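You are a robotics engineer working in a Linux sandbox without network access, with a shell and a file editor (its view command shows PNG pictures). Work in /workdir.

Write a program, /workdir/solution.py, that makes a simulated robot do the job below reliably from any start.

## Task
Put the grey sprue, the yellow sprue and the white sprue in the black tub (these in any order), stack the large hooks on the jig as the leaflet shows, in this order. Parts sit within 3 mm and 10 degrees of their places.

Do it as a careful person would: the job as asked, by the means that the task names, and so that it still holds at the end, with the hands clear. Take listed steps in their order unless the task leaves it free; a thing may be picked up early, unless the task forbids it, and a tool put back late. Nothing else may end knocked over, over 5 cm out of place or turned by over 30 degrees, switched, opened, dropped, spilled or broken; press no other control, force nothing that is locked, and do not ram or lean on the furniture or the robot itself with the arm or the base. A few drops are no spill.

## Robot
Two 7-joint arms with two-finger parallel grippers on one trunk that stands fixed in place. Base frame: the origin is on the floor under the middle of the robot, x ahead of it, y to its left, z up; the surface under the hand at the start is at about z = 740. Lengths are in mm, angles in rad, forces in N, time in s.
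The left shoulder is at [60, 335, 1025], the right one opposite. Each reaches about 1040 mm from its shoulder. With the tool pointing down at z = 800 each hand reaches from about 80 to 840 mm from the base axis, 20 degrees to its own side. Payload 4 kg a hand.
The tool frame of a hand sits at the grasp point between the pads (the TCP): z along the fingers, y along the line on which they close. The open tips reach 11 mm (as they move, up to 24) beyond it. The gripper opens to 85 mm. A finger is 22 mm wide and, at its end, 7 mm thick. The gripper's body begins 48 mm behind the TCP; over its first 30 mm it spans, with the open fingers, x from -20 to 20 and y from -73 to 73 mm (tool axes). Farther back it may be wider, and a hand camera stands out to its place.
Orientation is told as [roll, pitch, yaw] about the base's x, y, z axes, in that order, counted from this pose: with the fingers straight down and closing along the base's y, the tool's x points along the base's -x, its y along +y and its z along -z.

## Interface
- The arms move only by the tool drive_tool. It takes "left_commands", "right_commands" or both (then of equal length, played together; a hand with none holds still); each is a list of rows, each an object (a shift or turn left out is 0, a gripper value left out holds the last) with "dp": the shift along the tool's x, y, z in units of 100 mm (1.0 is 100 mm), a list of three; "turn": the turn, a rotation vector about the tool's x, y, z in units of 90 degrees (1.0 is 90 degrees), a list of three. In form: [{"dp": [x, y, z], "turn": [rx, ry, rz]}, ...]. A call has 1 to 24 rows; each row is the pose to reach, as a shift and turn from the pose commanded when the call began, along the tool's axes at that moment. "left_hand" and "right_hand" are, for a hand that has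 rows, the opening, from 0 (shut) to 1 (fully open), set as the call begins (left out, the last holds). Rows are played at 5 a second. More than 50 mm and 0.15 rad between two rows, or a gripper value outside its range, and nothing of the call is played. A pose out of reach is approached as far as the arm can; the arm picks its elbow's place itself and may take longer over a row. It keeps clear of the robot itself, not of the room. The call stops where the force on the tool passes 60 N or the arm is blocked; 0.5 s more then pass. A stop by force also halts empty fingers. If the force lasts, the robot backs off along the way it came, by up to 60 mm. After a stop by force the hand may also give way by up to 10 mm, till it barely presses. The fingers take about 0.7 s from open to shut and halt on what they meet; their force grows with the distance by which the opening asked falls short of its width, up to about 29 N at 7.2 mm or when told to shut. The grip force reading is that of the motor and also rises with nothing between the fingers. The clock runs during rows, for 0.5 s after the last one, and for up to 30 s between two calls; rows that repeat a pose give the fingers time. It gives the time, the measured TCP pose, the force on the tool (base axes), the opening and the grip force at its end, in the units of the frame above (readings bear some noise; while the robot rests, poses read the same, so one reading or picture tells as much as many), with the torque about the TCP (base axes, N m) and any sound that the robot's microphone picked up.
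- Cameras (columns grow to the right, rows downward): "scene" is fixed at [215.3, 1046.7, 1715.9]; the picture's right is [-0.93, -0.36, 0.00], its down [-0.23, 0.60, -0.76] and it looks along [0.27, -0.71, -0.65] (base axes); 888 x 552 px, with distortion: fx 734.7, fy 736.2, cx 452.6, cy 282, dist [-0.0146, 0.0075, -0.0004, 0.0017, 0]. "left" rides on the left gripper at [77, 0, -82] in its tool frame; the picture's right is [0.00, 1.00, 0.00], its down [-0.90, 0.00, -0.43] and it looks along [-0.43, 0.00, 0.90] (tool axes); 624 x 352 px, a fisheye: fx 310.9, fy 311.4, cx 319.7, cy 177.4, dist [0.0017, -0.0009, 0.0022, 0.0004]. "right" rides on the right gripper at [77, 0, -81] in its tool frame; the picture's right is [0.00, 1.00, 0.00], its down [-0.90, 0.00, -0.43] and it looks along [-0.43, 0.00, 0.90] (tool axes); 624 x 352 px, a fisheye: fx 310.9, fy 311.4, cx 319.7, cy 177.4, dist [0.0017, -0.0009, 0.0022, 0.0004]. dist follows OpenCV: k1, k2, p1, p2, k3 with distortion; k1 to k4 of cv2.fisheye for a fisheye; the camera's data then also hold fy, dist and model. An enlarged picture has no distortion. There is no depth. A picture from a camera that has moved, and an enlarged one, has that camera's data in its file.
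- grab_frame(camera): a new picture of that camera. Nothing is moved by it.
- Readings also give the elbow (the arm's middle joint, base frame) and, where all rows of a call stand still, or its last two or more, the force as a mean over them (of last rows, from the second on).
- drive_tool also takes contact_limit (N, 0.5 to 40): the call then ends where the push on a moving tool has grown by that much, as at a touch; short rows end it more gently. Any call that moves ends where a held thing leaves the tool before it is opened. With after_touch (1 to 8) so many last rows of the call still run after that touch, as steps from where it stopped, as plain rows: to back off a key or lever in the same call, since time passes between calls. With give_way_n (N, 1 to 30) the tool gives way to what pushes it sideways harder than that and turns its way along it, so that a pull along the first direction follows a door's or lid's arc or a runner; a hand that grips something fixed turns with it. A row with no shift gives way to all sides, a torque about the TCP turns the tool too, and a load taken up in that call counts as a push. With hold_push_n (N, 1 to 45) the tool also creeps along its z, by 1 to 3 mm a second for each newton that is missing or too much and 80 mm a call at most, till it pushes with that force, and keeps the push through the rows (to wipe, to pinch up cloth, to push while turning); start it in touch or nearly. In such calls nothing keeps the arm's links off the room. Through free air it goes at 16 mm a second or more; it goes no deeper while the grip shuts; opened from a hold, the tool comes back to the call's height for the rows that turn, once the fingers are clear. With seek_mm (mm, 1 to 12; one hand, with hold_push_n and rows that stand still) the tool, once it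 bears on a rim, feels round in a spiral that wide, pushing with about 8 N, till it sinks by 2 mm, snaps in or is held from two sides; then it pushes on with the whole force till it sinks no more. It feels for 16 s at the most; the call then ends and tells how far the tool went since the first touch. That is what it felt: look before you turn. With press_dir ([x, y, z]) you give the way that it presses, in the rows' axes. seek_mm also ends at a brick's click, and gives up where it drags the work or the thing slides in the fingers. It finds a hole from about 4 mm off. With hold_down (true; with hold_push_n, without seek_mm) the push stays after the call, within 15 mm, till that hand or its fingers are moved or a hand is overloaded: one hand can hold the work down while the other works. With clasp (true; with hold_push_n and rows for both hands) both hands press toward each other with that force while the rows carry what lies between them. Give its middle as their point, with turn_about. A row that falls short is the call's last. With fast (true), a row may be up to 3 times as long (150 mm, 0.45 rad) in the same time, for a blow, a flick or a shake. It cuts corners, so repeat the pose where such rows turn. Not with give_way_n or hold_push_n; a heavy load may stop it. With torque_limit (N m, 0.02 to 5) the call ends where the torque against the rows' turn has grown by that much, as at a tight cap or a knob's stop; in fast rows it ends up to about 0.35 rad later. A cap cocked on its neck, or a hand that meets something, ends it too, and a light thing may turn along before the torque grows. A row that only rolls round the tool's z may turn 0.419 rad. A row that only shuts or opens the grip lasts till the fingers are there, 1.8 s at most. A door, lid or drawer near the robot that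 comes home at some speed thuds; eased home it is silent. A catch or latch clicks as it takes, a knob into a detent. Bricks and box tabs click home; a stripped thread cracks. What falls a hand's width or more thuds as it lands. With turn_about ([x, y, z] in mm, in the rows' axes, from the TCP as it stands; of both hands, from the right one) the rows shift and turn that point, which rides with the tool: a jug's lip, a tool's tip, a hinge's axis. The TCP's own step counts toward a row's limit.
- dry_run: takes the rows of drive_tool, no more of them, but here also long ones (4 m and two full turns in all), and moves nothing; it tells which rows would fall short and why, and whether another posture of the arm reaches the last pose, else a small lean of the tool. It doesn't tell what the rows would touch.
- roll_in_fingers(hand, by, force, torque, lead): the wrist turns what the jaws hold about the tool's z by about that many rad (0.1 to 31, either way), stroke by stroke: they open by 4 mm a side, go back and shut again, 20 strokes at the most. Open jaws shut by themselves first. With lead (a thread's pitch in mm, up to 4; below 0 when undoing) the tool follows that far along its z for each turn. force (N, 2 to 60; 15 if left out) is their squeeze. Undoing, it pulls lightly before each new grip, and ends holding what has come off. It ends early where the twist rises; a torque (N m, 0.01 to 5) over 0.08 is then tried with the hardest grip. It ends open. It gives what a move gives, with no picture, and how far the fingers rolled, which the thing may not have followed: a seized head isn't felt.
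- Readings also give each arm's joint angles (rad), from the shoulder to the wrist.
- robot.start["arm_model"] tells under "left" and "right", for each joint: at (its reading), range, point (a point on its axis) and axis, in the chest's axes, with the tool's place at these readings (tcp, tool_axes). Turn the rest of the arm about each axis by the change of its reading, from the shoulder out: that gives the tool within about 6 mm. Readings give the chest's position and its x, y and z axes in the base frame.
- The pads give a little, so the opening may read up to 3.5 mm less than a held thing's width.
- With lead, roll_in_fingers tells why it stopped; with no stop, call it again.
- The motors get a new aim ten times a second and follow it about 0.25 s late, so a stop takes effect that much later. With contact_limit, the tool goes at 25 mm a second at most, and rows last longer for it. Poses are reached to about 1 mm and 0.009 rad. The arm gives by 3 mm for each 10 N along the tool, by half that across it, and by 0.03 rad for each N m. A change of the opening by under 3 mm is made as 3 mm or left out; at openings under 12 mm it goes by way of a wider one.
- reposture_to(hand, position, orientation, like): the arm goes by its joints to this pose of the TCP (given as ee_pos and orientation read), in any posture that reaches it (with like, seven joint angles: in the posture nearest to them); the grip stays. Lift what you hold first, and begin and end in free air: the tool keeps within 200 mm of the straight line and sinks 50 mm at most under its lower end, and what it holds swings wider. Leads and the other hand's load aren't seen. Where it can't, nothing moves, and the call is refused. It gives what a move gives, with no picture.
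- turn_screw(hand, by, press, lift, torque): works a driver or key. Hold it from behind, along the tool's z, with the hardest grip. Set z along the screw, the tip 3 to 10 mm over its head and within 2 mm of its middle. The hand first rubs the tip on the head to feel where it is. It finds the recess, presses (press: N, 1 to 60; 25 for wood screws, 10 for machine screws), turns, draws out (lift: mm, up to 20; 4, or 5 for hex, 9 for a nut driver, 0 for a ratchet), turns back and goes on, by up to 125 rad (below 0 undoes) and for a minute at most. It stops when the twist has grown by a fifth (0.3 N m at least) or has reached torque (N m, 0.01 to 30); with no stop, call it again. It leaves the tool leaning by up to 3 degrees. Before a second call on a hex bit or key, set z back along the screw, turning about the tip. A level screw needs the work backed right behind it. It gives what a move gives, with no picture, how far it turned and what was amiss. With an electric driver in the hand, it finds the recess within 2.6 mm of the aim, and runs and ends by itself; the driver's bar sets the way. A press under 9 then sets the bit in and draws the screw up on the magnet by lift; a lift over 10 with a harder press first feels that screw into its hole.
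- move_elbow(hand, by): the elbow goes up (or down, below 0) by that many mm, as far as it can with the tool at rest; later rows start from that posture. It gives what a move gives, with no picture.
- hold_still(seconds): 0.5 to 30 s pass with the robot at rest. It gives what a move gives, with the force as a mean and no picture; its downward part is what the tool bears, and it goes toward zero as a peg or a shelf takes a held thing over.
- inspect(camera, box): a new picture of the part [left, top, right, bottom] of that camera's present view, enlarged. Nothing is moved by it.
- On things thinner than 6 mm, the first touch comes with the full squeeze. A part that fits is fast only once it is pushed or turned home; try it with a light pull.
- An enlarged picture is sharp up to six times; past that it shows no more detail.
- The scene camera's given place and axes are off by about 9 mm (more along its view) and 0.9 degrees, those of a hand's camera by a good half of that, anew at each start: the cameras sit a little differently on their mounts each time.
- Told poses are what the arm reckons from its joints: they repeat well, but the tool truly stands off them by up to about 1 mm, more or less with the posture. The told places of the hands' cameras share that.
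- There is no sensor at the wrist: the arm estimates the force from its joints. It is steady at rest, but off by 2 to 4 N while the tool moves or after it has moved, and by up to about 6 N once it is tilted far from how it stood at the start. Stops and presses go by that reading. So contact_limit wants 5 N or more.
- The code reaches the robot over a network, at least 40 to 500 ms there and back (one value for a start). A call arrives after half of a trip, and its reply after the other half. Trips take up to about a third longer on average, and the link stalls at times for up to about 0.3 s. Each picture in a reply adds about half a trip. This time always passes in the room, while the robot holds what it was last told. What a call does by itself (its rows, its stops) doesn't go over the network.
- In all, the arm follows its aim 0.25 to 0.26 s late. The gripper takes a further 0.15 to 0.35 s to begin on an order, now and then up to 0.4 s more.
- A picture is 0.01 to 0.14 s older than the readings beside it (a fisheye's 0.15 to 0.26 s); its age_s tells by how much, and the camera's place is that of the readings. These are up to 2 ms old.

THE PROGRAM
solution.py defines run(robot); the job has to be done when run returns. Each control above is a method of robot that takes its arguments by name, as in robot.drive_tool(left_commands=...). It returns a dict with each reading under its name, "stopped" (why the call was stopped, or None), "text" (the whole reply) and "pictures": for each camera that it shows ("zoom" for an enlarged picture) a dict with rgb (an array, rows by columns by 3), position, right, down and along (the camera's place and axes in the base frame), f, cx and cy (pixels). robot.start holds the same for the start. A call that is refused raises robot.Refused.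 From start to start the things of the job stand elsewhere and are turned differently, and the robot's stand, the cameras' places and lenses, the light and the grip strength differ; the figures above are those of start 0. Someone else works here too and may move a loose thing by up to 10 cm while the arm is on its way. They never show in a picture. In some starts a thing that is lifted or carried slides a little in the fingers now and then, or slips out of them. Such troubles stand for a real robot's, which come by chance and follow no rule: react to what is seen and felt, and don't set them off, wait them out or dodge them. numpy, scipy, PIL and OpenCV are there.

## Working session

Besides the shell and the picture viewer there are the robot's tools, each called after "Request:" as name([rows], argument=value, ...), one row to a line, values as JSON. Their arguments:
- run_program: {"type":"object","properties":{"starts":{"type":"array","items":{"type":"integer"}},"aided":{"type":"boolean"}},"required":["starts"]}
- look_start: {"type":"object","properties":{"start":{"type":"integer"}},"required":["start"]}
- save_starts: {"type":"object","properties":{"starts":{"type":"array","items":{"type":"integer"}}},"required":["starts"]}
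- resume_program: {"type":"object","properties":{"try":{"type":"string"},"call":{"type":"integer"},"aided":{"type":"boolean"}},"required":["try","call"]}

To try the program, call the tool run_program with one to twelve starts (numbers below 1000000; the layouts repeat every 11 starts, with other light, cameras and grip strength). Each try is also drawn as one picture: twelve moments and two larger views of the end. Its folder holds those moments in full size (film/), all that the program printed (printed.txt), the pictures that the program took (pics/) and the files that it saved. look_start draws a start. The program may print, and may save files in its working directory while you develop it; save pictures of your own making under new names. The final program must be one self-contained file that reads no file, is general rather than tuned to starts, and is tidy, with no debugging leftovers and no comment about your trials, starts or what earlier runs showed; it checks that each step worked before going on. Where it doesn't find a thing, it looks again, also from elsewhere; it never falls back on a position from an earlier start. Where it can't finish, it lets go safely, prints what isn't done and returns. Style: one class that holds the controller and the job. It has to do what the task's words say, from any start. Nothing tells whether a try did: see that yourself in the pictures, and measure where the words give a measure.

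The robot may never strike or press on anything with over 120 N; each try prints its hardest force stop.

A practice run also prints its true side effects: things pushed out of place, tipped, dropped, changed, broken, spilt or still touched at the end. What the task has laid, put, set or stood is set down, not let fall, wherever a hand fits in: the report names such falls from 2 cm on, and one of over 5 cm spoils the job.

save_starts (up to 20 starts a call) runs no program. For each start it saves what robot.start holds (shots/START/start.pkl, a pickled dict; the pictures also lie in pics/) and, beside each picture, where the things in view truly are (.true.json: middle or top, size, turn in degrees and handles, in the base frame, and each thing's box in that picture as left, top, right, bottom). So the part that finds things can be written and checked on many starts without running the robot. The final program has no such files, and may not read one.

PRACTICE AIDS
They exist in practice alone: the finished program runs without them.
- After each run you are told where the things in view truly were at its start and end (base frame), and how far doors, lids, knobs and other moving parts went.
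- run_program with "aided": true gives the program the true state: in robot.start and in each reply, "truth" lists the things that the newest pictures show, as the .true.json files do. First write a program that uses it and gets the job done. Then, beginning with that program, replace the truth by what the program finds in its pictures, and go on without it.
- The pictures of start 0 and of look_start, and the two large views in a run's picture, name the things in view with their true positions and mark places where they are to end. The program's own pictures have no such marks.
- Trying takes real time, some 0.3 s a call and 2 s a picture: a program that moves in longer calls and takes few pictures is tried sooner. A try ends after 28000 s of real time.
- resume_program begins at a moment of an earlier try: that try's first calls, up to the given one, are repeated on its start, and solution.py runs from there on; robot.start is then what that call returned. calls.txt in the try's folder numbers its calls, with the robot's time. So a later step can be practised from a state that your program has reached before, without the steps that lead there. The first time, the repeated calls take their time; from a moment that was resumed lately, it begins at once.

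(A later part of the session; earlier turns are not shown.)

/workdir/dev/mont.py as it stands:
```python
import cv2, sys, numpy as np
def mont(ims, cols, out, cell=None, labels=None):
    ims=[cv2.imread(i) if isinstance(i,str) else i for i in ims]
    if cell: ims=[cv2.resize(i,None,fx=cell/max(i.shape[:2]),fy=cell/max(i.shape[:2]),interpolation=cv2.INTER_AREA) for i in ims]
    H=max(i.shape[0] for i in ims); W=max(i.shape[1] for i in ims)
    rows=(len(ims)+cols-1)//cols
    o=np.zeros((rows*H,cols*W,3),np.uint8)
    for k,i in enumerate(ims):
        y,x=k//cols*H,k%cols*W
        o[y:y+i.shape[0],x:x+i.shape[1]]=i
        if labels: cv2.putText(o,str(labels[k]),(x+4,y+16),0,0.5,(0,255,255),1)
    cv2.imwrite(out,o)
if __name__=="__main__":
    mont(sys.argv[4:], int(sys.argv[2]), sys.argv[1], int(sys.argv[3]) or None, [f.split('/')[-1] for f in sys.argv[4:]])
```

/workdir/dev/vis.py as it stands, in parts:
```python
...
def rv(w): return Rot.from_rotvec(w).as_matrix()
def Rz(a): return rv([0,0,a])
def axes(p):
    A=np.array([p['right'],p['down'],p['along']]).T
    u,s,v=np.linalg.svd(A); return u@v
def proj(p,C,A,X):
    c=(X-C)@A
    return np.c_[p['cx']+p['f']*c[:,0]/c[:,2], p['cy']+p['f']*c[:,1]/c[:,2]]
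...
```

View /tmp/a.png

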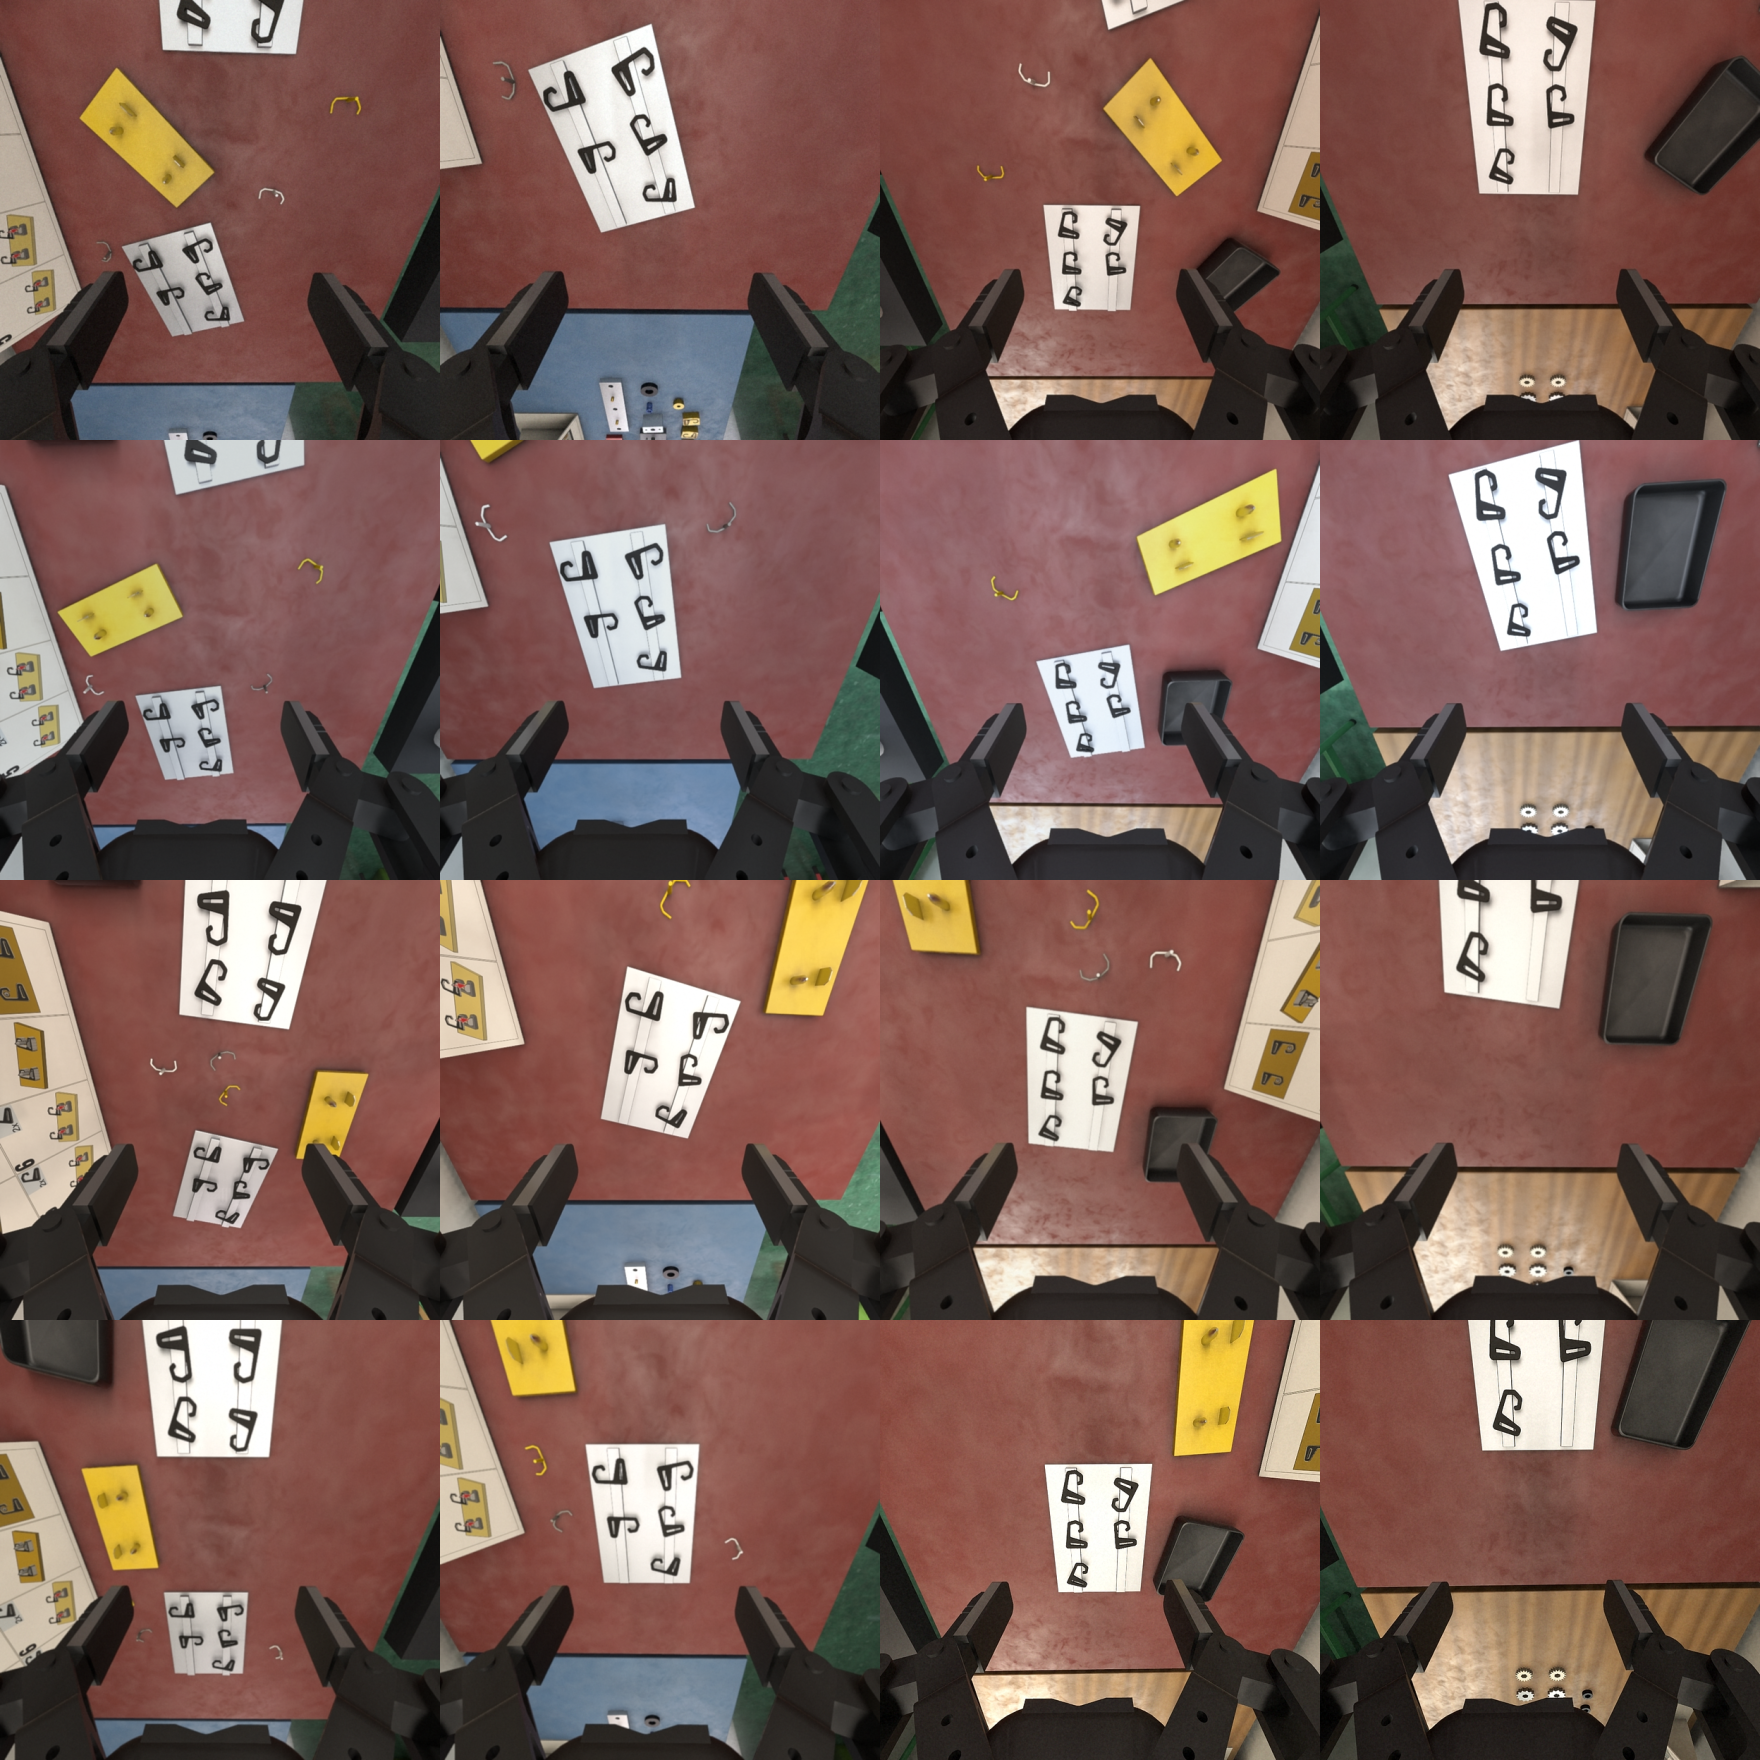

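View /tmp/b.png

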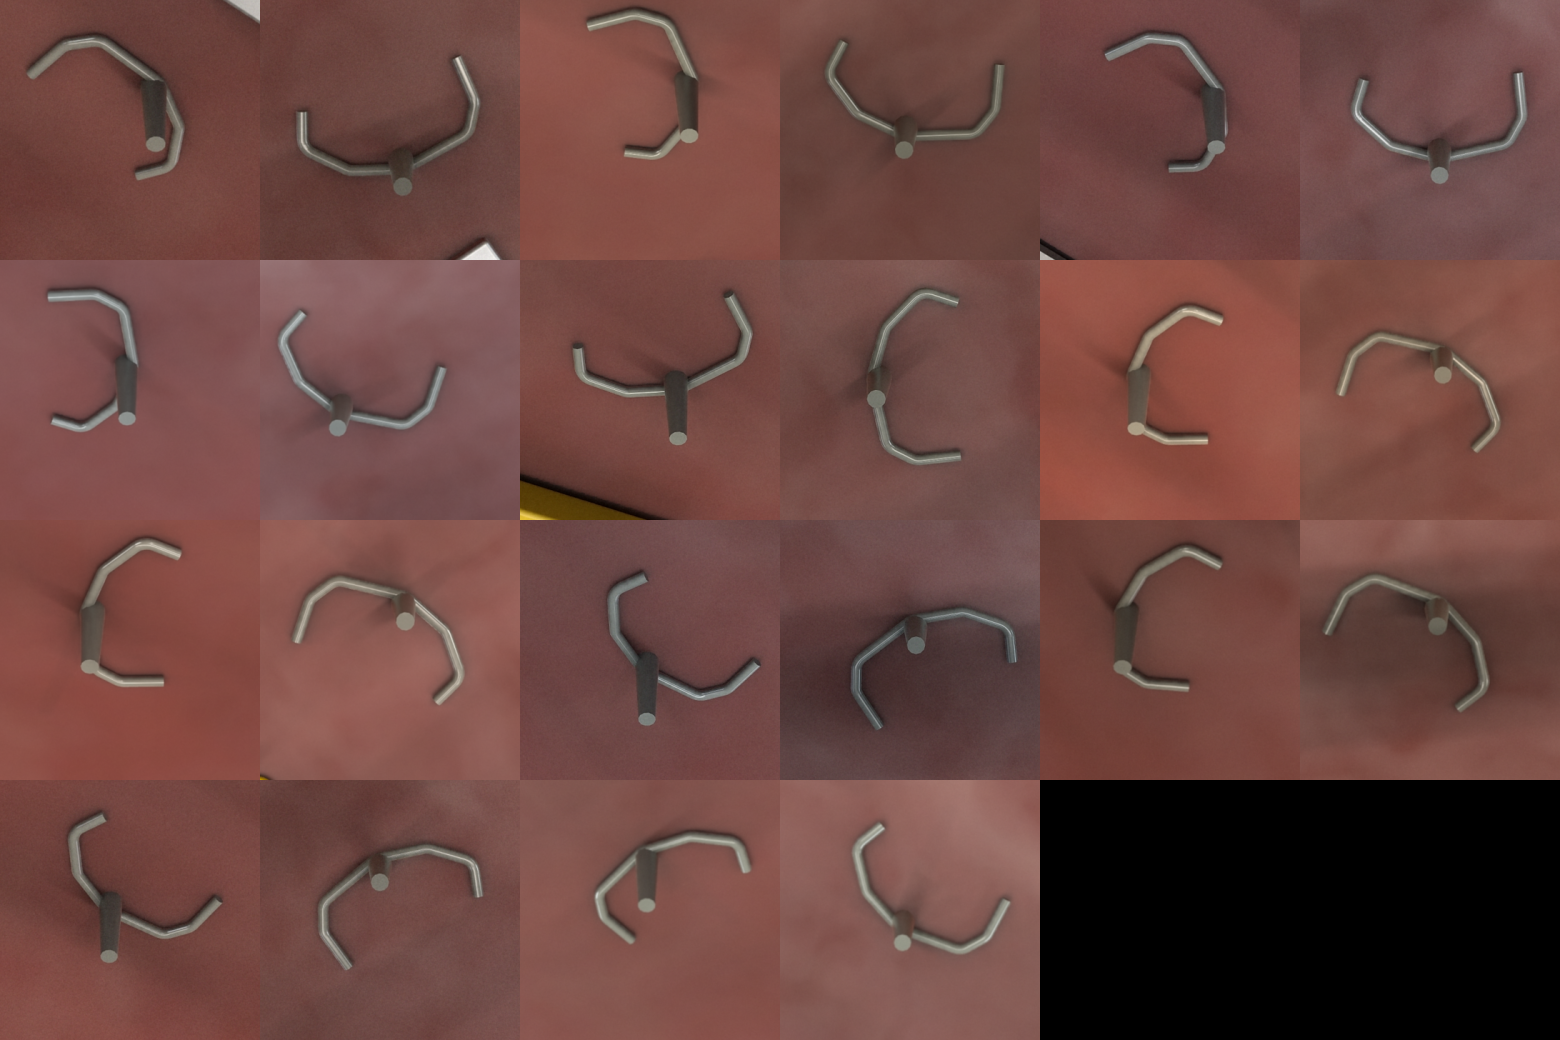

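```bash
cd /workdir; cat > dev/m5.py <<'EOF'
import pickle,sys; sys.path.insert(0,'dev')
from vis import *
from mont import mont
def ray(p,u):
    return axes(p)@np.array([(u[0]-p['cx'])/p['f'],(u[1]-p['cy'])/p['f'],1])
for s,pts in ((4,[(184,368),(403,232),(58,146),(323,50)]),(0,[(258,372),(364,241),(155,236),(287,122)])):
    p=pickle.load(open(f'shots/{s}/start.pkl','rb'))['pictures']['scene']; C=p['position']
    B=[C+ray(p,u)*(740-C[2])/ray(p,u)[2] for u in pts[:2]]; t=B[1]-B[0]; W=np.linalg.norm(t); t/=W
    T=[C+ray(p,u)*((b-C)@t)/(ray(p,u)@t) for u,b in zip(pts[2:],B)]
    print(np.round(B),W,[(round(np.linalg.norm((a-b)[:2])),round(a[2]-740)) for a,b in zip(T,B)])
L=pickle.load(open('runs/004_start4/log.pkl','rb'))
mount=pickle.load(open('/tmp/ba.pkl','rb'))[0][:6]
def ortho(p,c,yaw,z,hw,hh,s,m=np.zeros(6)):
    A=axes(p); C=p['position']+A@m[:3]; A=A@rv(m[3:])
    U,V=np.meshgrid(np.arange(-hw,hw,s),-np.arange(-hh,hh,s)); W=np.c_[U.ravel(),V.ravel(),0*U.ravel()]@Rz(np.radians(yaw)).T+[*c,z]
    u=proj(p,C,A,W).astype(np.float32).reshape(*U.shape,2)
    im=cv2.remap(p['rgb'][:,:,::-1],u[...,0],u[...,1],cv2.INTER_LINEAR)
    for k in range(-150,151,10):
        cv2.line(im,(int((k+hw)/s),0),(int((k+hw)/s),12 if k%50 else 25),(0,255,0)); cv2.line(im,(0,int((k+hh)/s)),(12 if k%50 else 25,int((k+hh)/s)),(0,255,0))
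    return im
ims=[ortho(L[5]['pic'],(499,372),-107,752,150,100,0.4,mount)]
ims.append(np.mean([ortho(L[i]['pic'],(650.9,105.27),103.72,784.3,75,50,0.2,mount) for i in (13,17,19,21,23,25)],0).astype(np.uint8))
L2,T=pickle.load(open('runs/007_start14/log.pkl','rb'))
p=[l for l in L2 if l['tag']=='wide'][3]['pic']
ims+=[ortho(p,(769,-216),-87,z,150,100,0.4) for z in (742,780)]
print(Rz(np.radians(87))@(p['position']-[769,-216,0]))
mont(ims,2,'/tmp/a.png')
EOF
python3 dev/m5.py
```

```text
[[783. 498. 740.]
 [793.  90. 740.]] 408.2269443649737 [(145, 262), (148, 264)]
[[865. 334. 740.]
 [861. -84. 740.]] 417.5740228400213 [(141, 265), (151, 259)]
[-8.97609092e-01 -1.69985983e+02  1.10160000e+03]
```

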